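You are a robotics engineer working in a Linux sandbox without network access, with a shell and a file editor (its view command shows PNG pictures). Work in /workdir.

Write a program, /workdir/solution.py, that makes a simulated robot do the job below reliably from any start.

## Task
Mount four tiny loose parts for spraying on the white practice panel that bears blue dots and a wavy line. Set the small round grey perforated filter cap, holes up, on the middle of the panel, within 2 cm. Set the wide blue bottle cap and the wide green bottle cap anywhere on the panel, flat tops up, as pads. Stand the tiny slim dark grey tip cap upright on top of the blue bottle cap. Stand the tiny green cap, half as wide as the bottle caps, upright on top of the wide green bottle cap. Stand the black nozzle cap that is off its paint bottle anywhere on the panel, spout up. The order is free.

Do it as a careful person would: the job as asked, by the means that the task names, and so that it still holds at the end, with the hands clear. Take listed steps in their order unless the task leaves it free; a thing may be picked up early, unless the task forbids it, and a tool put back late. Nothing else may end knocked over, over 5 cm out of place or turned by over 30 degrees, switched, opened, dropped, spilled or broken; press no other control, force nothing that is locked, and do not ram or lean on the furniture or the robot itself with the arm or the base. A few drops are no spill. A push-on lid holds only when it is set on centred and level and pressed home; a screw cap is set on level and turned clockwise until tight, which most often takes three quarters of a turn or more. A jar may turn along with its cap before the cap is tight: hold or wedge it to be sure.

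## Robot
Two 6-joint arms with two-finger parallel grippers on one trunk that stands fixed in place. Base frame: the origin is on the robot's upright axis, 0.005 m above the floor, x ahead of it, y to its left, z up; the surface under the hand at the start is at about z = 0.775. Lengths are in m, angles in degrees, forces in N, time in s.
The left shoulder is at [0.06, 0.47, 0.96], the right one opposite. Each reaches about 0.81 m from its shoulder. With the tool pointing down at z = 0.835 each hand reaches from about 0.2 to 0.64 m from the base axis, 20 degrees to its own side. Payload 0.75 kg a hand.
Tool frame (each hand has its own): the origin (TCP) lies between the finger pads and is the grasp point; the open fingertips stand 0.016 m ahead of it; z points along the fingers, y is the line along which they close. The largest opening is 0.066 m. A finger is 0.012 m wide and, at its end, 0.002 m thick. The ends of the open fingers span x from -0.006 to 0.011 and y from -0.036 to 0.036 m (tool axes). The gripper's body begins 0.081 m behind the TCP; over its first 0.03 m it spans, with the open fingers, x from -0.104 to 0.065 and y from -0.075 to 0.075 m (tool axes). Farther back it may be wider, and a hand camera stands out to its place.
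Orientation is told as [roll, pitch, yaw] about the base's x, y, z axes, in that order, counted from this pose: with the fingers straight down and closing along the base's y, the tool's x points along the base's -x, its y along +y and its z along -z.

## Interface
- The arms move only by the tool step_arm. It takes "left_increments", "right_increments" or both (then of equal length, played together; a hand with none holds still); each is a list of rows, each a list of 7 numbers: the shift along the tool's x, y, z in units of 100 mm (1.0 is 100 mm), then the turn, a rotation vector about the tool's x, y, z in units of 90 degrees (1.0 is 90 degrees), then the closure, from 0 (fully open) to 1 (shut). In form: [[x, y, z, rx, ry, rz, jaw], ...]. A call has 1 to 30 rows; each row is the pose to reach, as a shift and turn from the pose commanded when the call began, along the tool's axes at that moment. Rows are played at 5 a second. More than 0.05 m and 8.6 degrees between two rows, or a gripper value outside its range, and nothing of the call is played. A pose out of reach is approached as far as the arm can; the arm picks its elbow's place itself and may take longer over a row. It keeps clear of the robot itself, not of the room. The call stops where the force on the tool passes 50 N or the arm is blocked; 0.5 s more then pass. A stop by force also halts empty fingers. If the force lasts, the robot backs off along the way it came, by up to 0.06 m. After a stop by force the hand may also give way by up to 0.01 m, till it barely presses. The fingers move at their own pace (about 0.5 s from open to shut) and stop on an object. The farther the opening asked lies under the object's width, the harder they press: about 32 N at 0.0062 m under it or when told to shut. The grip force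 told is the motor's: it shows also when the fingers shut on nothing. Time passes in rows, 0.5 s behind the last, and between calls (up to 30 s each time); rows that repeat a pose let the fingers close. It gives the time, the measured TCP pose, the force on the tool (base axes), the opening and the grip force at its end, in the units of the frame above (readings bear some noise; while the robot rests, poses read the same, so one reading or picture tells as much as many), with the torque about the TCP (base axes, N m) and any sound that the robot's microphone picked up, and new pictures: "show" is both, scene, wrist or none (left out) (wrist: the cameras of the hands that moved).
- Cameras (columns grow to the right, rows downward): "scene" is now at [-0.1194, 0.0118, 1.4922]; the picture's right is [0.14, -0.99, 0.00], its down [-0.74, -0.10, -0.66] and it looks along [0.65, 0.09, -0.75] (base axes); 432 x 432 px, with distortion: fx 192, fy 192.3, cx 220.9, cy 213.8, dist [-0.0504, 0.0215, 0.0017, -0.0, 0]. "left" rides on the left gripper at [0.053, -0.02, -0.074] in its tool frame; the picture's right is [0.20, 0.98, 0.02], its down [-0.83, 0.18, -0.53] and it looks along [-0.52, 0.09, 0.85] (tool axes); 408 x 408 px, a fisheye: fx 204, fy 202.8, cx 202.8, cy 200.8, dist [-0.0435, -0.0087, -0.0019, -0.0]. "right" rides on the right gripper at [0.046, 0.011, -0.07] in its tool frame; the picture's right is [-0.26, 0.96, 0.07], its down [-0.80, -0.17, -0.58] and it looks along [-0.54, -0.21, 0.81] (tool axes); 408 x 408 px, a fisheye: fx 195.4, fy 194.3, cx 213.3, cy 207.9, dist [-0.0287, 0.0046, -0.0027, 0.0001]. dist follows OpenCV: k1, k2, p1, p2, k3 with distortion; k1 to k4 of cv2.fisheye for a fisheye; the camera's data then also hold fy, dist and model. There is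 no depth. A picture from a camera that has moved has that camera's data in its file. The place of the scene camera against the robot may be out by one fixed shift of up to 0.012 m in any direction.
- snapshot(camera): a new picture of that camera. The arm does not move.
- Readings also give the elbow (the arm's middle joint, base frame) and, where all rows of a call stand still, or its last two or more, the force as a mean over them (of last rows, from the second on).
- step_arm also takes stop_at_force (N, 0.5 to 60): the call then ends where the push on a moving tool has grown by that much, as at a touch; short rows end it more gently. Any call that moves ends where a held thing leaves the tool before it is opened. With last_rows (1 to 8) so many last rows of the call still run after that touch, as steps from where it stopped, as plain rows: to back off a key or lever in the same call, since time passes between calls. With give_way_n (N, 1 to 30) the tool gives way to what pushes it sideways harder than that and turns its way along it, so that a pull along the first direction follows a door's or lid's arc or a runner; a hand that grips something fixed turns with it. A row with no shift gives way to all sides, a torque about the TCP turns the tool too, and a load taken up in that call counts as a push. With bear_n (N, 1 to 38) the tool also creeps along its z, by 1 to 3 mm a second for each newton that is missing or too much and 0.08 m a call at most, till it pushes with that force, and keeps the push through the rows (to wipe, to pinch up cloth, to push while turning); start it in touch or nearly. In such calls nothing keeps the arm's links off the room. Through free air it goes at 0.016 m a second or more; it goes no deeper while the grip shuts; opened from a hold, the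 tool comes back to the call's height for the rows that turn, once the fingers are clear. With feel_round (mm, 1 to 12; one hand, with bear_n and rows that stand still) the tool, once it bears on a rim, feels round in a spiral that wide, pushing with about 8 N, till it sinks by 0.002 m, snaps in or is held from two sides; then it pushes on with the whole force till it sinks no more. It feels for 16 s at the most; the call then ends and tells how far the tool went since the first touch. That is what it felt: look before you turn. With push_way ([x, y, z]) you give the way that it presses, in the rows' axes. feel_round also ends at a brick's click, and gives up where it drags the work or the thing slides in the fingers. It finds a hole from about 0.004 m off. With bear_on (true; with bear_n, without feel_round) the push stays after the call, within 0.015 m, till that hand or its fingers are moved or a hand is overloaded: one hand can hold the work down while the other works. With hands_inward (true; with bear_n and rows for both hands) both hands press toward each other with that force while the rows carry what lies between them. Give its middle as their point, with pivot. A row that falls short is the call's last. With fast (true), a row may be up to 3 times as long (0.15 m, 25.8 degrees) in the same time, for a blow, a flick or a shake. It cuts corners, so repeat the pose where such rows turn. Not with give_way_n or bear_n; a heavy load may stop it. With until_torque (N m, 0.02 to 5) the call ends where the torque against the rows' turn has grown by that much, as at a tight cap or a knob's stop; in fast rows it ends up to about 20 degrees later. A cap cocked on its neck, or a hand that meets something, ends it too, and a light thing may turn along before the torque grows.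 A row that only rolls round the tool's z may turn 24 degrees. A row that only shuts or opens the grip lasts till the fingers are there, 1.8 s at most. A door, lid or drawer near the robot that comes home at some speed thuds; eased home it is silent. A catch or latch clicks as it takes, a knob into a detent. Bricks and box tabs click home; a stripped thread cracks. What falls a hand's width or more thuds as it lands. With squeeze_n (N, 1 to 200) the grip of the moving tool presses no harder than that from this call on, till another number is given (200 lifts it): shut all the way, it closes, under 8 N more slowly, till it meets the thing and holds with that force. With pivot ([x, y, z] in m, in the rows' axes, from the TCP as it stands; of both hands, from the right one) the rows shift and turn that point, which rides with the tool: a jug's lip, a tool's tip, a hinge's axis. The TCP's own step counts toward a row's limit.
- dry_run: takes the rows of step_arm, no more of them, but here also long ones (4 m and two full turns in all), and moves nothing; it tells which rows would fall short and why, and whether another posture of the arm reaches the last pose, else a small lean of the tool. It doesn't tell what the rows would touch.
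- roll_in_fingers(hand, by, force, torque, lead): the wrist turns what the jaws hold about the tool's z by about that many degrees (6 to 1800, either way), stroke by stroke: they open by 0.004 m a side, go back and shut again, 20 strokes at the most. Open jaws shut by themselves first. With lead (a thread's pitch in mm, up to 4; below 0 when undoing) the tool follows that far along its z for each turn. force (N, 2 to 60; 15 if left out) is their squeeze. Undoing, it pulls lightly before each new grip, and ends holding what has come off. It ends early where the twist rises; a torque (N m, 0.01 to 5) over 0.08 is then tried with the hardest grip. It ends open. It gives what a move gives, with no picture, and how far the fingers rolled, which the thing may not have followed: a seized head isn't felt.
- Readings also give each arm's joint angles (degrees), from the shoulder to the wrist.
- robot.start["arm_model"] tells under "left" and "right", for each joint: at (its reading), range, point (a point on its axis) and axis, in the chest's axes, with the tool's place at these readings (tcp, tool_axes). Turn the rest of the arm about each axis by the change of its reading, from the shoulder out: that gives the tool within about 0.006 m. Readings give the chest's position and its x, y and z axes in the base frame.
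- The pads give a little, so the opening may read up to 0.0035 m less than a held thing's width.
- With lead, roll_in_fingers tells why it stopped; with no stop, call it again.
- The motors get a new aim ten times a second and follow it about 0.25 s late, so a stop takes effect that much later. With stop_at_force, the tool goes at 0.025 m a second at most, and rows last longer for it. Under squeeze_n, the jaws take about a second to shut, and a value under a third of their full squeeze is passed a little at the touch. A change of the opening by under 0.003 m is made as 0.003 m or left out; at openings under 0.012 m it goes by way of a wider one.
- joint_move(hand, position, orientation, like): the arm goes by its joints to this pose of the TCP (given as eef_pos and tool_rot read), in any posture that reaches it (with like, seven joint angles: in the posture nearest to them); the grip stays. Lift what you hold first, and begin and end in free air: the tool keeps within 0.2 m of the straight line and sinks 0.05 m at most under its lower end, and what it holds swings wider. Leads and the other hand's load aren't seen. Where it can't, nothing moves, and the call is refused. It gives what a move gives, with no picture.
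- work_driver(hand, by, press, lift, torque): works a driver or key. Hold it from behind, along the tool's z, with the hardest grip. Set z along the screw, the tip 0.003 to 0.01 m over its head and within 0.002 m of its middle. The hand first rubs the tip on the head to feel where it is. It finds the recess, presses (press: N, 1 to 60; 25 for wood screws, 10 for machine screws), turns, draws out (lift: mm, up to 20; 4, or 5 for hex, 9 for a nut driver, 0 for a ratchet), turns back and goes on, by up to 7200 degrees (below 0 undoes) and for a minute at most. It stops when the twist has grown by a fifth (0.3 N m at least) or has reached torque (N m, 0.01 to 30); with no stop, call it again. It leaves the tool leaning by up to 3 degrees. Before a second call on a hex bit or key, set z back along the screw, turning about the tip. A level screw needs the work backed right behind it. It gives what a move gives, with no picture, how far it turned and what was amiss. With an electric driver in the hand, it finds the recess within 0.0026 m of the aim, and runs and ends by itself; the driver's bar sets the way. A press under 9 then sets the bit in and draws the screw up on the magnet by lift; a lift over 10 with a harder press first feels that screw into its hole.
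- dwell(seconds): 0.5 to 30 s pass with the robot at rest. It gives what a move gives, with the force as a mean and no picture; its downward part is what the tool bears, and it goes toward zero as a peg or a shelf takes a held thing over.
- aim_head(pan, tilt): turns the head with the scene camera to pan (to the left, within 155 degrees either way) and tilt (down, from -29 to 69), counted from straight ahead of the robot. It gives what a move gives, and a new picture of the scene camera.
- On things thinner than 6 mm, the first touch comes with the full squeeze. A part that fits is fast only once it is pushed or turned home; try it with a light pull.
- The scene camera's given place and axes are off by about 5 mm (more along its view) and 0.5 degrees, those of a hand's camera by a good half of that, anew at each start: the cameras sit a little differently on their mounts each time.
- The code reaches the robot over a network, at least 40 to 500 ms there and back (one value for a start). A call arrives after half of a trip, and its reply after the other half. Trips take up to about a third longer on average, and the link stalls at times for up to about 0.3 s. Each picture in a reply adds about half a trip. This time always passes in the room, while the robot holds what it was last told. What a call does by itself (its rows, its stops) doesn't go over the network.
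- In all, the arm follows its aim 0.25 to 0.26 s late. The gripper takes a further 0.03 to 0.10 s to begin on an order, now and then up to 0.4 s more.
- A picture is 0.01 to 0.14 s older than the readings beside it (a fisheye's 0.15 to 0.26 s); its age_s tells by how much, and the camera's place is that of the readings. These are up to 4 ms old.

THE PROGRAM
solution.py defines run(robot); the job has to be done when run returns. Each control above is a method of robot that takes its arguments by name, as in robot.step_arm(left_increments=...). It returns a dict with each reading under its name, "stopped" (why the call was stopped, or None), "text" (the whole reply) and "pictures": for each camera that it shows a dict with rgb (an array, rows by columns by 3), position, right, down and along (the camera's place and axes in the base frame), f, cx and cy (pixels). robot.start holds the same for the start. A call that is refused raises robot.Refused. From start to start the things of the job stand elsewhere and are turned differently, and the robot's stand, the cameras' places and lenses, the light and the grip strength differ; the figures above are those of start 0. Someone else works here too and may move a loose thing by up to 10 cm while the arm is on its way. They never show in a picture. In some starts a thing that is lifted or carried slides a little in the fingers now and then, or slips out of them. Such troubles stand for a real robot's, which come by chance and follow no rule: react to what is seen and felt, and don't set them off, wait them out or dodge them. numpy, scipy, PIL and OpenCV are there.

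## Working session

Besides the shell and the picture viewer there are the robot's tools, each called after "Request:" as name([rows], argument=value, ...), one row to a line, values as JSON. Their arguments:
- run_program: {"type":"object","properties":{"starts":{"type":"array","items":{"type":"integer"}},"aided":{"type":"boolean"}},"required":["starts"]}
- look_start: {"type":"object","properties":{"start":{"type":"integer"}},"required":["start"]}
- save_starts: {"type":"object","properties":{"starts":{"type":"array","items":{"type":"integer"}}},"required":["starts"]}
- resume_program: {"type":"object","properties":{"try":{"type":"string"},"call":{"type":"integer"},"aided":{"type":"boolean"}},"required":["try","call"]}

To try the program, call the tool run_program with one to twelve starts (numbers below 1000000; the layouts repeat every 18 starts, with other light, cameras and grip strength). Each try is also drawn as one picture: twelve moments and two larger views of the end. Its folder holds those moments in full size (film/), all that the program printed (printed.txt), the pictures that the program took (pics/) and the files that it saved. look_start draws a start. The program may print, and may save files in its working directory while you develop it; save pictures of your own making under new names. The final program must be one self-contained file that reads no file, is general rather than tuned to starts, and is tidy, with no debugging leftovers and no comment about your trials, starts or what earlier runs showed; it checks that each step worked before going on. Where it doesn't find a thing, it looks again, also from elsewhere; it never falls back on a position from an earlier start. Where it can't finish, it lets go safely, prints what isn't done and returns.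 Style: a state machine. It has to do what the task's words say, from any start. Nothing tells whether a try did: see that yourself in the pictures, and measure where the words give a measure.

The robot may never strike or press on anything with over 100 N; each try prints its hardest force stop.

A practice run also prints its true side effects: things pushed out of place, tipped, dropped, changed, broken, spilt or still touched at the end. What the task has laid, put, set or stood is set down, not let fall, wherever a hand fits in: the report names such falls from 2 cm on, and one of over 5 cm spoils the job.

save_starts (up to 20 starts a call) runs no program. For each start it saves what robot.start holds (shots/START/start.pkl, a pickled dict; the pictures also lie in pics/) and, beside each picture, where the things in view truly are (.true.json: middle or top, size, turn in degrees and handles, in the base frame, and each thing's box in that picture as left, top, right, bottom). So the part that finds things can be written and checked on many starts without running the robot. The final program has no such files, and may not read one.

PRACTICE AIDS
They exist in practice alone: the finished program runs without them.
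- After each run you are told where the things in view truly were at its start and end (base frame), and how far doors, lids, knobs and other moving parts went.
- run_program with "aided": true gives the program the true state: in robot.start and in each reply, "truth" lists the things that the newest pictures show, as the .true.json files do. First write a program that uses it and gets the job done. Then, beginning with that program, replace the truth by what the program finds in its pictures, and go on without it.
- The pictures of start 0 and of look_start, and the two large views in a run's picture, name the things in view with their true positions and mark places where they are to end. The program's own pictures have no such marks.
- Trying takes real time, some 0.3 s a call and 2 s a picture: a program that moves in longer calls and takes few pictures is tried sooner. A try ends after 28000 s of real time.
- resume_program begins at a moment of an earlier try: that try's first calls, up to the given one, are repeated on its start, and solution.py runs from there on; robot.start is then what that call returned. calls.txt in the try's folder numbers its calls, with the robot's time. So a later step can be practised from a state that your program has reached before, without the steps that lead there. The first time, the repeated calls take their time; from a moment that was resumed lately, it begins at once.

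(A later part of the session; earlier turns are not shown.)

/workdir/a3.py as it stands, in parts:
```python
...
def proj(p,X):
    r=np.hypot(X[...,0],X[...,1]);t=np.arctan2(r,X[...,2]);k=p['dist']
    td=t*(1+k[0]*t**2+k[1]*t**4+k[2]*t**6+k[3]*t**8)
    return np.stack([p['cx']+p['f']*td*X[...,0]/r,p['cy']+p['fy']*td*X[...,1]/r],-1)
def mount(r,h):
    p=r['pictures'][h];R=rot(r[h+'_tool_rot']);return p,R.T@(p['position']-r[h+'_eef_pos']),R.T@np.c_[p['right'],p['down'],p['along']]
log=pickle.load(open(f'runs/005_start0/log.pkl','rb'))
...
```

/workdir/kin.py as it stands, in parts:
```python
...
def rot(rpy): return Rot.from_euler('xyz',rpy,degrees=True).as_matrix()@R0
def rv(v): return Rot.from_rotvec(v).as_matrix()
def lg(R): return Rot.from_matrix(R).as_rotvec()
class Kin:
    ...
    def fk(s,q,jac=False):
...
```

```bash
cd /workdir; cat >> a3.py <<'E'
def f(x):
    P=x[1:].reshape(-1,3);cc=c+[0,x[0],0]
    return np.r_[(proj(p,(P*[1,-1,1]-cc)@Rc)-A).ravel(),(proj(p,(P-cc)@Rc)-B).ravel()]
s=least_squares(f,np.r_[0,np.tile([0,.033,0],8)]);print(s.x[0]*1000,s.x[1:].reshape(-1,3)*1000,s.fun)
P=s.x[1:].reshape(-1,3);cc=c+[0,s.x[0],0]
cv=lambda u:(np.array(u,float)+[0,400]+.5)/4-.5
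EA=cv([(662,345),(480,447),(290,580)]);EB=cv([(1200,239),(1420,287),(1628,356)])
def g(x):
    L=np.linspace([x[0],x[1],.016],[x[2],x[3],-.05],4000);o=[]
    for sg,E in((-1,EA),(1,EB)):
        U=proj(p,(L*[1,sg,1]-cc)@Rc)
        for e in E:
            i=min(np.argmin(((U-e)**2).sum(1)),3998);t=U[i+1]-U[i];t/=np.linalg.norm(t);d=e-U[i];o.append(t[0]*d[1]-t[1]*d[0])
    return np.r_[o,(x[0]-P[0,0])*300]
s=least_squares(g,[.008,.035,.024,.05],diff_step=1e-3);print(s.x*1000,s.fun)
M=np.array([P[0],P[1],P[1]+(P[2]-P[1])*.8,[s.x[0],s.x[1],.016],np.array([s.x[0],s.x[1],.016])*.35+.65*np.array([s.x[2],s.x[3],-.05])])
M[:,1]-=.033
SEG=[(0,1,np.linspace(.2,.8,6)),(1,2,np.linspace(.05,1,24)),(4,3,np.linspace(0,.93,20))]
def outline(M,w):
    X=np.vstack([M[a]+(M[b]-M[a])*t[:,None] for a,b,t in SEG])+[0,w/2,0];T=np.vstack([np.tile(M[b]-M[a],(len(t),1)) for a,b,t in SEG])
    return np.vstack([X,X*[1,-1,1]]),np.vstack([T,-T*[1,-1,1]])
D=[]
for s_ in range(58):
    r=pickle.load(open(f'shots/{s_}/start.pkl','rb'))
    for h in('left','right'):
        p,c,Rc=mount(r,h);D.append([p,c,Rc,p['rgb'].astype(np.float32).mean(2),r[h+'_width'],np.zeros(3)])
def edges(d,M,R):
    p,c,Rc,G,w,t=d;X,T=outline(M,w);U=proj(p,(X-c-t)@Rc);V=proj(p,(X+T*.01-c-t)@Rc)-U;V/=np.linalg.norm(V,axis=1)[:,None];N=np.c_[-V[:,1],V[:,0]]
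    k=np.arange(-R-2,R+2.01,.2);S=U[:,None]+N[:,None]*k[:,None]
    I=np.mean([map_coordinates(G,[S[...,1]+V[:,1:]*a,S[...,0]+V[:,:1]*a],order=1,mode='nearest') for a in(-1,0,1)],0);g=gaussian_filter1d(I,3,axis=1,order=1)
    g=g/(gaussian_filter1d(I,20,axis=1)+5);i=np.argmax(g[:,10:-10],1)+10
    return U+N*k[i][:,None],N
gs=np.stack(np.meshgrid(*[np.arange(-.010,.0101,.001)]*3),-1).reshape(-1,3)
for d in D:
    p,c,Rc,G,w,t=d;X,T=outline(M,w);_,N=edges(d,M,2)
    L=cv2.GaussianBlur(np.log(G+8),(0,0),1.5);gx=cv2.Sobel(L,-1,1,0)/8;gy=cv2.Sobel(L,-1,0,1)/8
    U=proj(p,(X-c-gs[:,None])@Rc).astype(np.float32)
    sc=np.clip(cv2.remap(gx,U,None,1)*N[:,0]+cv2.remap(gy,U,None,1)*N[:,1],-.2,.2).mean(1);d[5]=gs[np.argmax(sc)]
for it,R in enumerate((4,3,2,2,2)):
    Es=[edges(d,M,R) for d in D]
    def res(m,d,t,E):
        X,_=outline(m.reshape(5,3),d[4]);return ((proj(d[0],(X-d[1]-t)@d[2])-E[0])*E[1]).sum(1)
    for _ in range(4):
        n=15+3*len(D);H=np.zeros((n,n));b=np.zeros(n);al=[]
        for i,(d,E) in enumerate(zip(D,Es)):
            x=np.r_[M.ravel(),d[5]];r0=res(x[:15],d,x[15:],E);J=np.array([(res((x+e)[:15],d,(x+e)[15:],E)-r0)/1e-6 for e in np.eye(18)*1e-6]).T
            W=1/(1+(r0/.5)**2)/.5**2;ix=np.r_[0:15,15+3*i:18+3*i];H[np.ix_(ix,ix)]+=J.T@(J*W[:,None]);b[ix]-=J.T@(W*r0);al.append(r0)
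            H[ix[15:],ix[15:]]+=1/.003**2;b[ix[15:]]-=d[5]/.003**2
        for k in(0,8,11,14):H[k,k]+=1e14
        dx=np.linalg.solve(H+np.eye(n)*1e4,b);M=M+dx[:15].reshape(5,3)
        for i,d in enumerate(D):d[5]=d[5]+dx[15+3*i:18+3*i]
    T=np.array([d[5] for d in D])*1000
    print((M*1000).ravel(),np.median(np.abs(al)),T[::2].mean(0),T[1::2].mean(0),T.std(0),np.abs(T).max(0))
print(np.array([d[5]@d[2] for d in D]).std(0)*1000,np.sort(np.median(np.abs(al),1))[-10:],np.median(al,0))
E
python3 a3.py | tail -22
```

```text
[ 23.01 -60.26]
[ 22.49 -70.18]
[ -7.79 -69.84]
[ -7.91 -60.31]
-10.147242106928639 [[ 43.     2.33 -63.19]
 [ 42.31   2.32 -63.23]
 [ 40.71   2.72 -67.96]
 [ 43.53   2.99 -66.79]
 [ 42.43   2.82 -68.65]
 [ 41.63   2.8  -68.66]
 [ 42.51   2.48 -64.42]
 [ 43.09   2.76 -67.33]] [-0.03 -0.14  0.13  0.63 -0.09  0.55  0.    0.03 -0.    0.01 -0.05  0.19  0.09  0.48 -0.02  0.42  0.02  0.13 -0.1  -0.59 -0.16 -0.46 -0.01 -0.02 -0.   -0.01 -0.07 -0.16 -0.08 -0.43 -0.11 -0.32]
[ 42.95 -85.94  33.32  19.82] [ 4.72  6.82  4.97  2.61  4.48  8.23 -0.02]
[  43.    -30.95  -61.25   37.61  -30.85  -61.64   35.93  -30.46  -67.01   39.03 -120.04   16.     33.14  -52.24  -26.9 ] 1.2310175853471619 [0.66 3.74 0.52] [ 0.11 -4.96 -1.84] [3.16 6.27 3.66] [11.04 10.95  7.77]
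[  43.    -30.87  -60.03   36.52  -30.74  -60.53   34.53  -30.29  -67.01   37.16 -116.18   16.     31.55  -48.99  -26.9 ] 1.344288137530497 [0.24 3.25 1.21] [-0.29 -4.51 -1.29] [3.3  6.08 3.81] [12.36 10.72  7.46]
[  43.    -30.85  -59.83   36.48  -30.74  -60.39   34.43  -30.27  -67.01   37.03 -115.78   16.     31.44  -48.56  -26.9 ] 1.0679741191082508 [0.23 3.21 1.37] [-0.24 -4.44 -1.24] [3.32 6.07 3.82] [12.33 10.72  7.65]
[  43.    -30.83  -59.78   36.43  -30.73  -60.37   34.36  -30.26  -67.01   36.84 -115.35   16.     31.34  -48.36  -26.9 ] 1.097333857468187 [0.22 3.17 1.37] [-0.22 -4.39 -1.29] [3.34 6.06 3.85] [12.38 10.7   8.03]
[  43.    -30.82  -59.76   36.36  -30.72  -60.36   34.3   -30.25  -67.01   36.69 -115.05   16.     31.26  -48.3   -26.9 ] 1.0589880696315448 [0.2  3.13 1.36] [-0.21 -4.34 -1.34] [3.36 6.04 3.85] [12.51 10.7   7.93]
[5.77 3.88 3.68] [1.4  1.41 1.42 1.42 1.43 1.43 1.48 1.5  1.68 1.74] [-0.3  -0.02 -0.05  0.14  0.29  0.19  0.01  0.   -0.    0.02 -0.   -0.02 -0.04 -0.11 -0.02 -0.07 -0.05 -0.01  0.02  0.17 -0.02  0.02  0.03  0.04  0.02  0.02 -0.18  0.02  0.01 -0.01 -0.18 -0.07  0.59
  0.11 -0.22  0.1  -0.15 -0.05  0.05 -0.12  0.09  0.03 -0.09  0.09 -0.09  0.22  0.11 -0.02  0.08  0.14  0.03  0.15  0.03 -0.03 -0.03  0.19  0.18  0.04 -0.01  0.02  0.02  0.01  0.   -0.01 -0.01 -0.02
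 -0.11  0.   -0.   -0.01  0.01  0.01  0.   -0.    0.02  0.05  0.04  0.02  0.   -0.17  0.17 -0.06  0.37 -0.23  0.13  0.17  0.13 -0.19  0.13 -0.11 -0.02  0.21  0.17  0.23 -0.11 -0.28  0.27  0.18  0.27
  0.05]
```

```bash
cd /workdir; sed -i 's|(proj(p,(P-cc)@Rc)-B).ravel()\]|(proj(p,(P-cc)@Rc)-B).ravel(),(P[0,1]-.033)*1e5]|' a3.py; python3 a3.py | tail -20
```

```text
[ -7.79 -69.84]
[ -7.91 -60.31]
-1.8874804194888681 [[  7.57  33.    16.04]
 [ -2.23  32.88  15.51]
 [-25.02  38.57 -51.66]
 [ 15.04  42.46 -35.09]
 [ -0.59  40.   -61.51]
 [-11.96  39.72 -61.61]
 [  0.59  35.13  -1.4 ]
 [  8.83  39.1  -42.67]] [-0.03 -0.14  0.13  0.63 -0.09  0.55  0.    0.03 -0.    0.01 -0.05  0.19  0.09  0.48 -0.02  0.42  0.02  0.13 -0.1  -0.59 -0.16 -0.46 -0.01 -0.02 -0.   -0.01 -0.07 -0.16 -0.08 -0.43 -0.11 -0.32 -0.  ]
[ 8.16 33.06 22.74 54.96] [-0.42  0.96 -0.45  0.32 -0.42  0.21  0.18]
[  7.57  -1.22  12.73   0.62  -1.3   12.73 -17.5    3.61 -38.23   9.26  -0.72  16.    18.04  17.34 -26.9 ] 0.15955300165971792 [-0.14  1.85  0.44] [ 0.13 -0.35 -0.41] [2.51 2.06 2.86] [9.27 5.84 9.59]
[  7.57  -1.17  12.99   0.58  -1.27  12.84 -17.63   3.66 -38.23   9.2   -0.55  16.    17.85  18.03 -26.9 ] 0.18377734663087114 [-0.13  1.84  0.46] [ 0.13 -0.33 -0.38] [2.51 2.05 2.87] [ 9.29  5.83 10.  ]
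[  7.57  -1.13  13.11   0.53  -1.25  12.93 -17.7    3.7  -38.23   9.2   -0.49  16.    17.84  18.08 -26.9 ] 0.18901316163391524 [-0.13  1.82  0.46] [ 0.13 -0.32 -0.38] [2.51 2.05 2.87] [9.31 5.82 9.96]
[  7.57  -1.13  13.13   0.53  -1.25  12.93 -17.71   3.7  -38.23   9.19  -0.46  16.    17.84  18.09 -26.9 ] 0.19593429976661791 [-0.13  1.82  0.47] [ 0.13 -0.32 -0.38] [2.51 2.05 2.88] [9.31 5.83 9.98]
[  7.57  -1.13  13.1    0.54  -1.26  12.92 -17.69   3.69 -38.23   9.2   -0.48  16.    17.84  18.08 -26.9 ] 0.1967221937585919 [-0.13  1.83  0.46] [ 0.13 -0.32 -0.38] [2.51 2.05 2.88] [9.31 5.82 9.97]
[2.01 1.79 3.4 ] [0.21 0.22 0.38 0.39 0.39 0.4  0.4  0.4  0.4  0.41] [-0.01 -0.01 -0.01 -0.17 -0.18 -0.17 -0.02 -0.01 -0.    0.   -0.    0.    0.    0.    0.    0.    0.    0.    0.    0.    0.    0.    0.01  0.01  0.01  0.02  0.11  0.03  0.18  0.19  0.   -0.    0.
 -0.   -0.   -0.   -0.   -0.   -0.   -0.    0.    0.   -0.   -0.    0.    0.    0.    0.    0.    0.19 -0.01 -0.    0.    0.02  0.03  0.02  0.19  0.01  0.02  0.02  0.01  0.01  0.01  0.    0.    0.
 -0.   -0.   -0.   -0.   -0.    0.   -0.    0.   -0.   -0.   -0.02 -0.01 -0.01 -0.18 -0.    0.01 -0.   -0.    0.01 -0.    0.    0.    0.    0.   -0.   -0.   -0.    0.   -0.   -0.   -0.   -0.    0.
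  0.2 ]
```

```bash
cd /workdir; cat > vis0.py <<'E'
from kin import *
import cv2,time
from scipy import ndimage as ndi
class View:
    def __init__(s,r,h):
        p=r['pictures'][h]; s.h=h; s.rgb=p['rgb']; s.f=np.array([p['f'],p['fy']]); s.c=np.array([p['cx'],p['cy']]); s.k=np.array(p['dist'])
        s.pr=np.array(p['position']); s.Rr=Rot.from_matrix(np.c_[p['right'],p['down'],p['along']]).as_matrix()
        s.tp=np.array(r[h+'_eef_pos']); s.tR=rot(r[h+'_tool_rot']); s.w=r[h+'_width']; s.q=np.radians(r[h+'_joint angles'])[[0,1,3,4,5,6]]
        s.p=s.pr-[0,0,.78]; s.R=s.Rr.copy()
        m=np.zeros(s.rgb.shape[:2],np.uint8); cv2.circle(m,(204,204),188,1,-1)
        for sg in(1,-1):
            H=np.array([[13,-5,21],[-7,-5,21],[13,6,21],[-7,6,21],[-30,0,-55],[-30,30,-55],[24,2,-40],[26,32,-40],[24,2,-62],[26,32,-62]])*1e-3
            H=(H+[0,s.w/2,0])*[1,sg,1]
            X=(H[:,None,None]+(H[None,:,None]-H[:,None,None])*np.linspace(0,1,8)[:,None]).reshape(-1,3)
            U=s.pix((X@s.tR.T+s.tp-s.pr)@s.Rr); cv2.fillConvexPoly(m,cv2.convexHull(U.astype(np.int32)),0)
        s.mask=m
    def pix(s,X):
        r=np.hypot(X[...,0],X[...,1])+1e-12;t=np.minimum(np.arctan2(r,X[...,2]),1.5);k=s.k;t2=t*t
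        td=t*(1+t2*(k[0]+t2*(k[1]+t2*(k[2]+t2*k[3]))))
        return s.c+s.f*X[...,:2]*(td/r)[...,None]
    def proj(s,X): return s.pix((X-s.p)@s.R)
X0,Y0,NX,NY=.15,-.52,520,1040
GX,GY=np.meshgrid(X0+np.arange(NX)*.001,Y0+np.arange(NY)*.001,indexing='ij')
def rect(v,z=0,maxtan=1.5):
    P=np.stack([GX,GY,GX*0+z],-1);U=v.proj(P).astype(np.float32)
    im=cv2.remap(v.rgb,U,None,cv2.INTER_CUBIC); m=cv2.remap(v.mask,U,None,cv2.INTER_NEAREST)>0
    m&=np.hypot(GX-v.p[0],GY-v.p[1])<maxtan*(v.p[2]-z)
    return im,m
def band(im,m):
    L=np.log(im.astype(np.float32)+10);w=m.astype(np.float32)
    g=lambda s:cv2.GaussianBlur(L*w[...,None],(0,0),s)/(cv2.GaussianBlur(w,(0,0),s)[...,None]+1e-6)
    D=g(1.)-g(5); D=D/np.sqrt(cv2.GaussianBlur((D*D).mean(2)*w,(0,0),4)+.02**2)[...,None]
    return D*w[...,None]
def match(A,ma,B,mb,S,H=14,step=20):
    ea=cv2.erode(ma.astype(np.uint8),np.ones((2*H+1,)*2));eb=cv2.erode(mb.astype(np.uint8),np.ones((2*H+1,)*2));out=[]
    for i in range(H+S,NX-H-S,step):
        for j in range(H+S,NY-H-S,step):
            if not(ea[i,j] and eb[i,j]):continue
            c=cv2.matchTemplate(B[i-H-S:i+H+S+1,j-H-S:j+H+S+1],A[i-H:i+H+1,j-H:j+H+1],cv2.TM_CCOEFF_NORMED)
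            _,mx,_,(b,a)=cv2.minMaxLoc(c)
            if mx<.55 or min(a,b)==0 or max(a,b)==2*S:continue
            da=(c[a+1,b]-c[a-1,b])/(2*(2*mx-c[a+1,b]-c[a-1,b])+1e-9);db=(c[a,b+1]-c[a,b-1])/(2*(2*mx-c[a,b+1]-c[a,b-1])+1e-9)
            out.append((i,j,i+a-S+da,j+b-S+db))
    return np.array(out).reshape(-1,4)*.001+[X0,Y0,X0,Y0]
def ground(v,d):
    D=d@v.R.T; t=-v.p[2]/D[:,2]; L=D*t[:,None]
    Pm=np.zeros((len(d),2,3));Pm[:,0,0]=Pm[:,1,1]=1;Pm[:,:,2]=-D[:,:2]/D[:,2:]
    return (v.p+L)[:,:2],np.concatenate([Pm,np.cross(L[:,None],Pm)],2)
def ray(v,P): return (np.c_[P,np.zeros(len(P))]-v.p)@v.R
E
cat > a4.py <<'E'
from vis0 import *
import pickle,sys
np.set_printoptions(precision=2,suppress=True,linewidth=200)
for s in(0,16):
    log=pickle.load(open(f'runs/005_start{s}/log.pkl','rb'))
    V=[View(r,h) for h in('left','right') for t,c,r in log if t[:2] in('sv','ne','st')]
    n=len(V);K={h:Kin(log[0][2],h) for h in('left','right')}
    NP=13
    def basis(v):
        J=K[v.h].fk(v.q,True)[2]; B=np.zeros((6,NP)); B[:,:6]=J; B[:3,6:9]=v.tR; B[3:,9:12]=v.tR; B[2,12]=1
        B[:3]+=np.cross(B[3:].T,v.pr-v.tp).T
        return B
    Bs=[basis(v) for v in V];th=np.zeros(2*NP);sg=np.tile([.02]*6+[.005]*3+[.05]*3+[.015],2)
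    for S,sc in((25,[10,5,3,2,1]),(6,[2,1,.5]),(3,[.5,.3,.3])):
        t0=time.time();Rs=[rect(v) for v in V];Bd=[band(*x) for x in Rs];M=[]
        for a in range(n):
            for b in range(a):
                if np.linalg.norm((V[a].p-V[b].p)[:2])<.3:
                    m=match(Bd[a],Rs[a][1],Bd[b],Rs[b][1],S)
                    if len(m)>5:M.append((a,b,ray(V[a],m[:,:2]),ray(V[b],m[:,2:])))
        for c in sc:
            N=6*n+2*NP;H=np.zeros((N,N));g=np.zeros(N);al=[]
            for a,b,da,db in M:
                Pa,Ja=ground(V[a],da);Pb,Jb=ground(V[b],db);r=Pa-Pb;e=np.linalg.norm(r,axis=1)*1000;al+=list(e)
                w=np.repeat(1/(1+(e/c)**2)**2/(c*1e-3)**2,2);J=np.concatenate([Ja,-Jb],2).reshape(-1,12);ix=np.r_[6*a:6*a+6,6*b:6*b+6]
                H[np.ix_(ix,ix)]+=J.T@(J*w[:,None]);g[ix]-=J.T@(w*r.ravel())
            PR=[]
            for i,v in enumerate(V):
                o=NP*(v.h=='right');r=np.r_[v.p-v.pr+[0,0,.78],lg(v.R@v.Rr.T)]-Bs[i]@th[o:o+NP];J=np.c_[np.eye(6),-Bs[i]];w=1/np.array([.003]*3+[.01]*3)**2
                ix=np.r_[6*i:6*i+6,6*n+o:6*n+o+NP];H[np.ix_(ix,ix)]+=J.T@(J*w[:,None]);g[ix]-=J.T@(w*r);PR.append(r)
            ix=np.arange(6*n,N);H[ix,ix]+=1/sg**2;g[ix]-=th/sg**2
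            d=np.linalg.solve(H,g);th+=d[6*n:]
            for i,v in enumerate(V):v.p=v.p+d[6*i:6*i+3];v.R=rv(d[6*i+3:6*i+6])@v.R
        print(S,len(M),len(al),np.percentile(al,[25,50,75,90]),time.time()-t0)
    for v,r in zip(V,PR):
        tp=v.p+v.R@v.Rr.T@(v.tp-v.pr)
        print(v.h,v.tp,1000*(tp-v.tp+[0,0,.78]),np.degrees(lg(v.R@v.Rr.T)@v.tR),r[:3]*1000,np.degrees(r[3:]@v.tR))
    print(np.degrees(th.reshape(2,-1)[:,[0,1,2,3,4,5,9,10,11]]),th.reshape(2,-1)[:,[6,7,8,12]]*1000)
    Rs=[rect(v) for v in V];A=np.array([np.where(m[...,None],im,np.nan) for im,m in Rs],np.float16)
    cv2.imwrite(f'v/m{s}.png',np.nan_to_num(np.nanmean(A,0,dtype=np.float32))[::-1,::-1,::-1])
    pickle.dump(V,open(f'v/V{s}.pkl','wb'))
cv2.imwrite('v/a.png',np.vstack([cv2.imread(f'v/m{s}.png') for s in(0,16)]))
E
python3 a4.py 2>&1 | grep -v Warn
```

```text
  cv2.imwrite(f'v/m{s}.png',np.nan_to_num(np.nanmean(A,0,dtype=np.float32))[::-1,::-1,::-1])
[ WARN:0@42.622] global loadsave.cpp:1063 imwrite_ Unsupported depth image for selected encoder is fallbacked to CV_8U.
25 254 12785 [0.13 0.25 0.54 1.6 ] 18.77002215385437
6 254 13393 [0.09 0.16 0.37 1.26] 11.791275978088379
3 255 13007 [0.06 0.12 0.3  1.  ] 9.906066179275513
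left [0.36 0.21 1.04] [-3.63 -1.75 -3.13] [2.3  1.79 0.21] [ 0.82  2.84 -2.99] [0.08 0.54 0.32]
left [0.28 0.33 0.92] [ 0.12 -7.24 -0.05] [ 2.14 -0.42 -1.71] [ 2.94 -3.24  0.31] [ 0.06  0.   -0.08]
left [0.38 0.31 0.92] [-1.67 -5.44 -0.31] [ 2.07 -0.43 -1.66] [ 0.27 -2.14 -0.26] [-0.02  0.02 -0.06]
left [0.46 0.27 0.92] [-3.44 -3.88 -0.09] [ 2.23 -0.41 -1.44] [-1.59 -0.97 -0.31] [-0.    0.04 -0.02]
left [0.48 0.17 0.92] [-3.71 -1.87 -0.12] [ 2.41 -0.46 -1.08] [-1.47  0.6  -0.65] [ 0.01 -0.05  0.06]
left [0.38 0.18 0.91] [-1.7  -3.07  0.19] [ 2.23 -0.49 -1.51] [ 0.78 -0.61 -0.06] [ 0.01 -0.08 -0.05]
left [0.28 0.19 0.91] [ 0.31 -3.99  0.27] [ 2.13 -0.49 -1.7 ] [ 3.44 -1.72  0.26] [ 0.02 -0.08 -0.09]
left [0.28 0.06 0.92] [ 0.77 -0.41 -0.06] [ 2.2  -0.55 -1.35] [ 3.82  0.93 -0.46] [-0.05 -0.14  0.01]
left [0.38 0.06 0.92] [-1.32  0.23 -0.09] [ 2.43 -0.6  -1.01] [ 1.56  2.08 -0.71] [ 0.03 -0.18  0.08]
left [0.46 0.07 0.92] [-3.19  0.69  0.38] [ 2.55 -0.56 -0.69] [-0.46  2.73 -0.34] [ 0.04 -0.14  0.13]
left [0.46 0.21 0.88] [-3.2  -2.64  0.81] [ 2.22 -0.39 -1.5 ] [-1.45 -0.23  0.52] [-0.    0.02 -0.03]
left [0.47 0.21 0.86] [-2.73 -2.08  1.26] [ 1.96 -0.42 -1.73] [-1.41 -0.24  0.99] [-0.1  -0.   -0.08]
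left [0.4  0.28 0.88] [-2.03 -4.36  0.69] [ 1.99 -0.42 -1.83] [-0.48 -1.69  0.72] [-0.01 -0.   -0.09]
left [0.41 0.28 0.86] [-1.32 -3.79  1.68] [ 1.7  -0.41 -2.08] [-0.22 -1.83  1.8 ] [-0.08  0.01 -0.15]
left [0.53 0.22 0.89] [-4.72 -2.06  0.67] [ 2.36 -0.42 -1.19] [-3.02  0.43  0.2 ] [0.02 0.01 0.04]
left [0.53 0.22 0.86] [-4.79 -1.98  1.31] [ 2.23 -0.39 -1.4 ] [-3.4   0.18  0.9 ] [0.01 0.04 0.01]
right [ 0.29 -0.04  1.04] [-2.83 -1.92 -1.06] [-0.99  1.61  0.63] [ 1.74 -4.05 -2.84] [-0.12  0.34 -0.1 ]
right [ 0.28 -0.06  0.91] [-1.2   0.07  2.13] [-1.79 -0.19  1.99] [ 4.26 -0.52  0.69] [-0.07  0.04  0.05]
right [ 0.38 -0.06  0.92] [-3.52 -0.1   1.72] [-1.86 -0.3   1.77] [ 1.7  -1.62 -0.17] [-0.06 -0.06 -0.01]
right [ 0.46 -0.07  0.92] [-6.09 -0.19  1.65] [-1.92 -0.31  1.51] [-1.13 -2.32 -0.61] [-0.02 -0.07 -0.03]
right [ 0.48 -0.17  0.91] [-6.52  2.7   1.48] [-1.76 -0.27  1.76] [-2.13 -0.2  -0.49] [ 0.05 -0.03 -0.02]
right [ 0.38 -0.18  0.91] [-3.93  3.36  1.26] [-1.69 -0.28  2.03] [ 0.89  0.85 -0.13] [-0.01 -0.03  0.02]
right [ 0.28 -0.19  0.92] [-1.55  4.01  1.37] [-1.64 -0.26  2.16] [3.89 2.23 0.56] [-0.05 -0.    0.03]
right [ 0.28 -0.33  0.92] [-1.85  8.7   0.78] [-1.57 -0.26  2.16] [2.98 4.8  0.55] [-0.01 -0.   -0.  ]
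right [ 0.38 -0.31  0.92] [-3.85  7.36  0.47] [-1.55 -0.26  2.14] [ 0.27  3.54 -0.38] [0.03 0.02 0.01]
right [ 0.48 -0.29  0.92] [-6.46  6.19  0.56] [-1.63 -0.26  1.92] [-2.71  2.38 -1.  ] [ 0.08 -0.01 -0.03]
right [ 0.46 -0.2   0.88] [-5.9   3.72  1.66] [-1.6  -0.25  2.06] [-1.96  0.83 -0.  ] [ 0.04 -0.    0.01]
right [ 0.47 -0.2   0.85] [-5.62  3.32  2.54] [-1.49 -0.26  2.2 ] [-2.07  0.65  0.9 ] [ 0.03 -0.01  0.01]
right [ 0.4  -0.09  0.88] [-4.09  0.36  2.6 ] [-1.71 -0.31  1.98] [ 0.49 -1.47  0.7 ] [-0.01 -0.07  0.03]
right [ 0.4  -0.08  0.85] [-4.    0.07  3.27] [-1.63 -0.32  2.08] [ 0.22 -1.73  1.37] [-0.02 -0.08  0.01]
right [ 0.51 -0.18  0.88] [-7.21  2.64  2.04] [-1.69 -0.3   1.87] [-3.28 -0.26 -0.03] [ 0.06 -0.05 -0.01]
right [ 0.51 -0.17  0.85] [-6.92  2.55  2.78] [-1.64 -0.24  2.03] [-3.27 -0.2   0.8 ] [0.03 0.01 0.03]
[[-0.61 -0.14 -0.21  2.51  0.25 -0.07  0.24 -0.3   0.48]
 [-0.39 -0.37 -0.04  1.84  0.62  0.08 -0.21 -0.44  0.52]] [[ 0.69 -0.88 -0.57 -2.39]
 [ 0.31  2.72 -0.53 -1.9 ]]
25 224 9989 [0.14 0.25 0.44 0.96] 15.49212384223938
6 223 8840 [0.1  0.17 0.3  0.7 ] 8.228986263275146
3 223 8840 [0.09 0.15 0.28 0.65] 7.512386083602905
left [0.34 0.1  0.99] [  0.96   2.7  -10.81] [-3.17 -2.21 -0.  ] [-1.22  0.95 -1.7 ] [ 0.13 -0.59 -0.38]
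left [0.28 0.33 0.92] [ 1.7   0.44 -8.67] [-3.03  1.03  2.13] [ 0.15 -2.05  0.08] [0.01 0.02 0.1 ]
left [0.38 0.31 0.92] [-0.96 -0.46 -8.92] [-3.05  1.08  2.1 ] [-1.53 -1.81  0.5 ] [-0.05  0.01  0.08]
left [0.46 0.27 0.92] [-2.6  -0.23 -9.42] [-3.28  1.14  1.82] [-2.57 -0.97  0.63] [-0.1   0.09  0.04]
left [0.48 0.17 0.92] [-2.46  0.36 -9.96] [-3.5   1.05  1.4 ] [-2.18 -0.1   0.35] [-0.11  0.02 -0.04]
left [0.38 0.18 0.91] [ 0.15  0.02 -9.97] [-3.23  1.07  1.84] [-0.14 -0.74 -0.13] [-0.04  0.03  0.02]
left [0.28 0.19 0.92] [ 3.36 -0.31 -9.9 ] [-3.01  1.12  2.04] [ 2.34 -1.33 -0.44] [0.04 0.07 0.04]
left [0.28 0.06 0.92] [  3.41   0.41 -10.73] [-3.16  1.05  1.69] [ 3.25  0.04 -0.73] [ 0.08  0.05 -0.01]
left [0.38 0.06 0.92] [  0.38   1.06 -10.69] [-3.39  1.09  1.38] [ 0.69  0.64 -0.33] [-0.    0.06 -0.04]
left [0.46 0.07 0.92] [ -1.66   1.4  -10.68] [-3.62  1.04  0.94] [-1.06  0.91 -0.13] [-0.09  0.   -0.13]
left [0.4  0.14 0.89] [-0.54  0.3  -9.95] [-3.22  1.09  1.82] [-0.27 -0.11  0.18] [-0.01  0.04  0.02]
left [0.4  0.14 0.87] [ -0.84  -0.46 -10.02] [-2.96  1.09  2.14] [-0.08 -0.26  0.24] [0.04 0.05 0.1 ]
left [0.27 0.09 0.89] [  3.25  -0.1  -10.11] [-2.98  1.05  2.02] [ 3.19 -0.4  -0.25] [0.1  0.05 0.05]
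left [0.27 0.09 0.87] [ 2.61 -0.95 -9.77] [-2.69  1.05  2.28] [ 3.29 -0.82  0.26] [0.17 0.05 0.08]
left [0.48 0.16 0.9 ] [-2.68  0.12 -9.97] [-3.48  1.08  1.5 ] [-2.12 -0.15  0.47] [-0.13  0.04 -0.01]
left [0.49 0.16 0.87] [-2.84 -0.11 -9.78] [-3.27  1.09  1.78] [-1.87  0.1   0.77] [-0.05  0.05  0.05]
right [ 0.31 -0.18  1.08] [ -0.32   6.   -11.87] [ 0.56 -1.33  0.08] [-1.3  -0.74 -4.11] [-0.24 -0.32  0.15]
right [ 0.28 -0.06  0.92] [-0.73  4.72 -8.34] [ 1.02 -0.04 -0.81] [ 4.27 -0.59  0.06] [-0.13  0.15 -0.03]
right [ 0.38 -0.06  0.92] [-2.49  4.95 -8.77] [ 1.2  -0.19 -0.64] [ 1.88 -1.13 -0.46] [-0.03  0.    0.03]
right [ 0.46 -0.07  0.92] [-3.94  5.06 -8.75] [ 1.35 -0.21 -0.46] [ 0.05 -1.34 -0.4 ] [ 0.07 -0.02  0.06]
right [ 0.48 -0.17  0.91] [-3.89  6.64 -8.46] [ 1.36 -0.21 -0.64] [-1.56 -0.26 -0.15] [ 0.12 -0.03  0.02]
right [ 0.38 -0.18  0.91] [-1.43  6.72 -7.95] [ 1.09 -0.04 -0.84] [1.14 0.18 0.42] [-0.05  0.14  0.  ]
right [ 0.28 -0.19  0.92] [ 0.3   6.81 -8.17] [ 1.08 -0.03 -0.95] [ 3.24  1.02 -0.01] [-0.    0.14 -0.05]
right [ 0.28 -0.33  0.92] [ 1.6   8.01 -7.87] [ 1.07 -0.16 -0.97] [ 1.79  2.41 -0.18] [ 0.03  0.02 -0.04]
right [ 0.37 -0.31  0.92] [-0.71  8.28 -8.07] [ 1.12 -0.19 -0.96] [-0.63  1.82 -0.13] [ 0.04 -0.01 -0.05]
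right [ 0.48 -0.29  0.92] [-3.11  8.01 -8.34] [ 1.22 -0.23 -0.8 ] [-2.87  0.94 -0.26] [ 0.06 -0.08  0.  ]
right [ 0.29 -0.36  0.89] [ 1.59  8.54 -7.21] [ 0.93 -0.12 -1.05] [1.11 2.61 0.73] [-0.03  0.06 -0.01]
right [ 0.29 -0.36  0.86] [ 1.26  8.63 -7.02] [ 0.74 -0.19 -1.23] [0.76 2.   1.1 ] [-0.06  0.   -0.08]
right [ 0.48 -0.17  0.89] [-3.55  6.47 -7.94] [ 1.23 -0.23 -0.75] [-1.33 -0.77  0.38] [ 0.06 -0.04  0.01]
right [ 0.48 -0.17  0.86] [-3.91  6.94 -7.5 ] [ 1.13 -0.19 -0.89] [-1.57 -0.62  0.96] [ 0.03 -0.01 -0.04]
right [ 0.49 -0.24  0.88] [-3.58  7.9  -7.69] [ 1.22 -0.15 -0.83] [-2.48  0.52  0.74] [ 0.06  0.02 -0.01]
right [ 0.5  -0.24  0.86] [-3.48  7.78 -7.46] [ 1.07 -0.17 -0.92] [-2.38  0.03  0.99] [-0.    0.   -0.02]
[[ 0.97  0.41 -0.39 -2.93  0.74  0.11 -0.92  0.26 -0.68]
 [ 0.65  0.21 -0.61 -1.21  0.13  0.07  0.24  0.09  0.42]] [[-0.2  -0.44  1.55 -6.94]
 [ 0.52  5.08  1.67 -8.09]]
```

View /workdir/v/a.png

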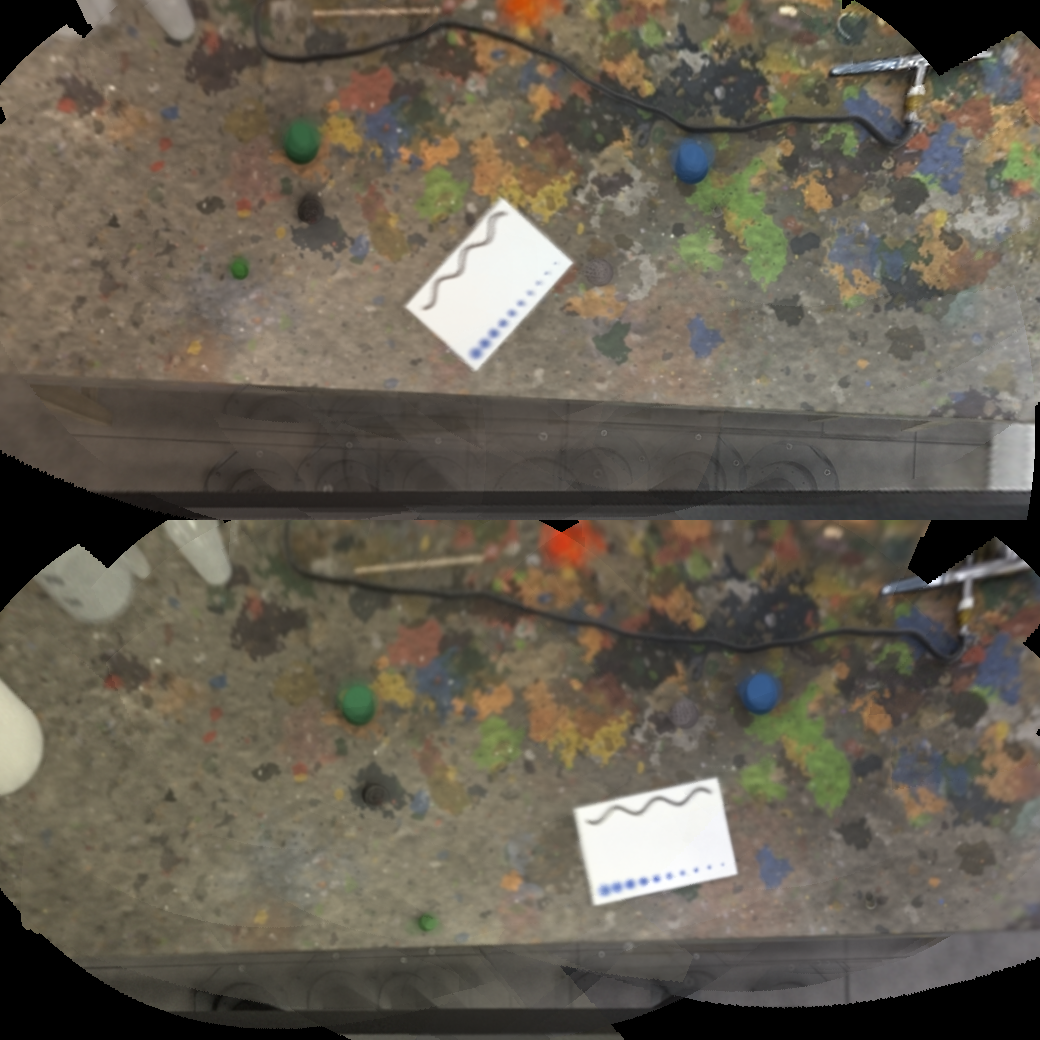

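```bash
cd /workdir; cat > solution.py <<'E'
import numpy as np, pickle
from scipy.spatial.transform import Rotation as Rot
R0=np.diag([-1.,1,-1])
SH={'left':np.array([.06,.47]),'right':np.array([.06,-.47])}
def rot(rpy): return Rot.from_euler('xyz',rpy,degrees=True).as_matrix()@R0
def ori(h,xy,lean=0,dyaw=0):
    d=np.array(xy[:2])-SH[h]
    return rot([0,-lean,np.degrees(np.arctan2(d[1],d[0]))+dyaw])
def run(robot):
    log=[('start',None,robot.start)]
    cmd={h:(np.array(robot.start[h+'_eef_pos'])+[0,0,.005],rot([0,0,0])) for h in SH}
    def go(tag,goals,jaw=0,show='wrist',hold=2):
        n=1;dl={}
        for h,(p,R) in goals.items():
            p0,Rc=cmd[h]
            d=Rc.T@(np.array(p)-p0); r=Rot.from_matrix(Rc.T@R).as_rotvec()
            dl[h]=(d,r); n=max(n,int(np.ceil(np.linalg.norm(d)/.03)),int(np.ceil(np.degrees(np.linalg.norm(r))/7)))
            cmd[h]=(np.array(p),R)
        kw={}
        for h,(d,r) in dl.items():
            kw[h+'_increments']=[[*map(float,d*10*t),*map(float,r*2/np.pi*t),jaw] for t in list(np.arange(1,n+1)/n)+[1]*hold]
        if show: kw['show']=show
        r=robot.step_arm(**kw)
        log.append((tag,dict(cmd),r))
        return r
    L=[(.29,.29),(.38,.27),(.47,.25),(.48,.16),(.38,.16),(.28,.17),(.28,.05),(.37,.05),(.46,.07)]
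    Rr=[(.28,-.05),(.37,-.05),(.46,-.07),(.50,-.18),(.39,-.18),(.28,-.19),(.30,-.33),(.40,-.32),(.50,-.30)]
    for i,(a,b) in enumerate(zip(L,Rr)):
        r=go('sv%d'%i,{'left':([*a,.91],ori('left',a,10)),'right':([*b,.91],ori('right',b,10))})
        if i==6:
            for j in (.5,.85): go('jaw',dict(cmd),jaw=j,hold=4)
    T={}
    for _,_,x in log:
        for t in x['truth']:
            n=t['name']
            if n=='bottle cap': n+=' blue' if t['centre'][1]<0 else ' green'
            if t['centre'][2]<.85: T[n]=t
    z0=T['practice panel']['foot_top_z'][0]
    for a,b in (('nozzle cap','small tip cap'),('spare green cap','filter cap')):
        pa=T[a]['centre'][:2];pb=T[b]['centre'][:2]
        if np.hypot(*np.subtract(pa,pb))>.3:
            go('near',{'left':([*pa,z0+.08],ori('left',pa,10)),'right':([*pb,z0+.07],ori('right',pb,10))})
    pickle.dump(log,open('log.pkl','wb'))
E
```

```text
(no output)
```

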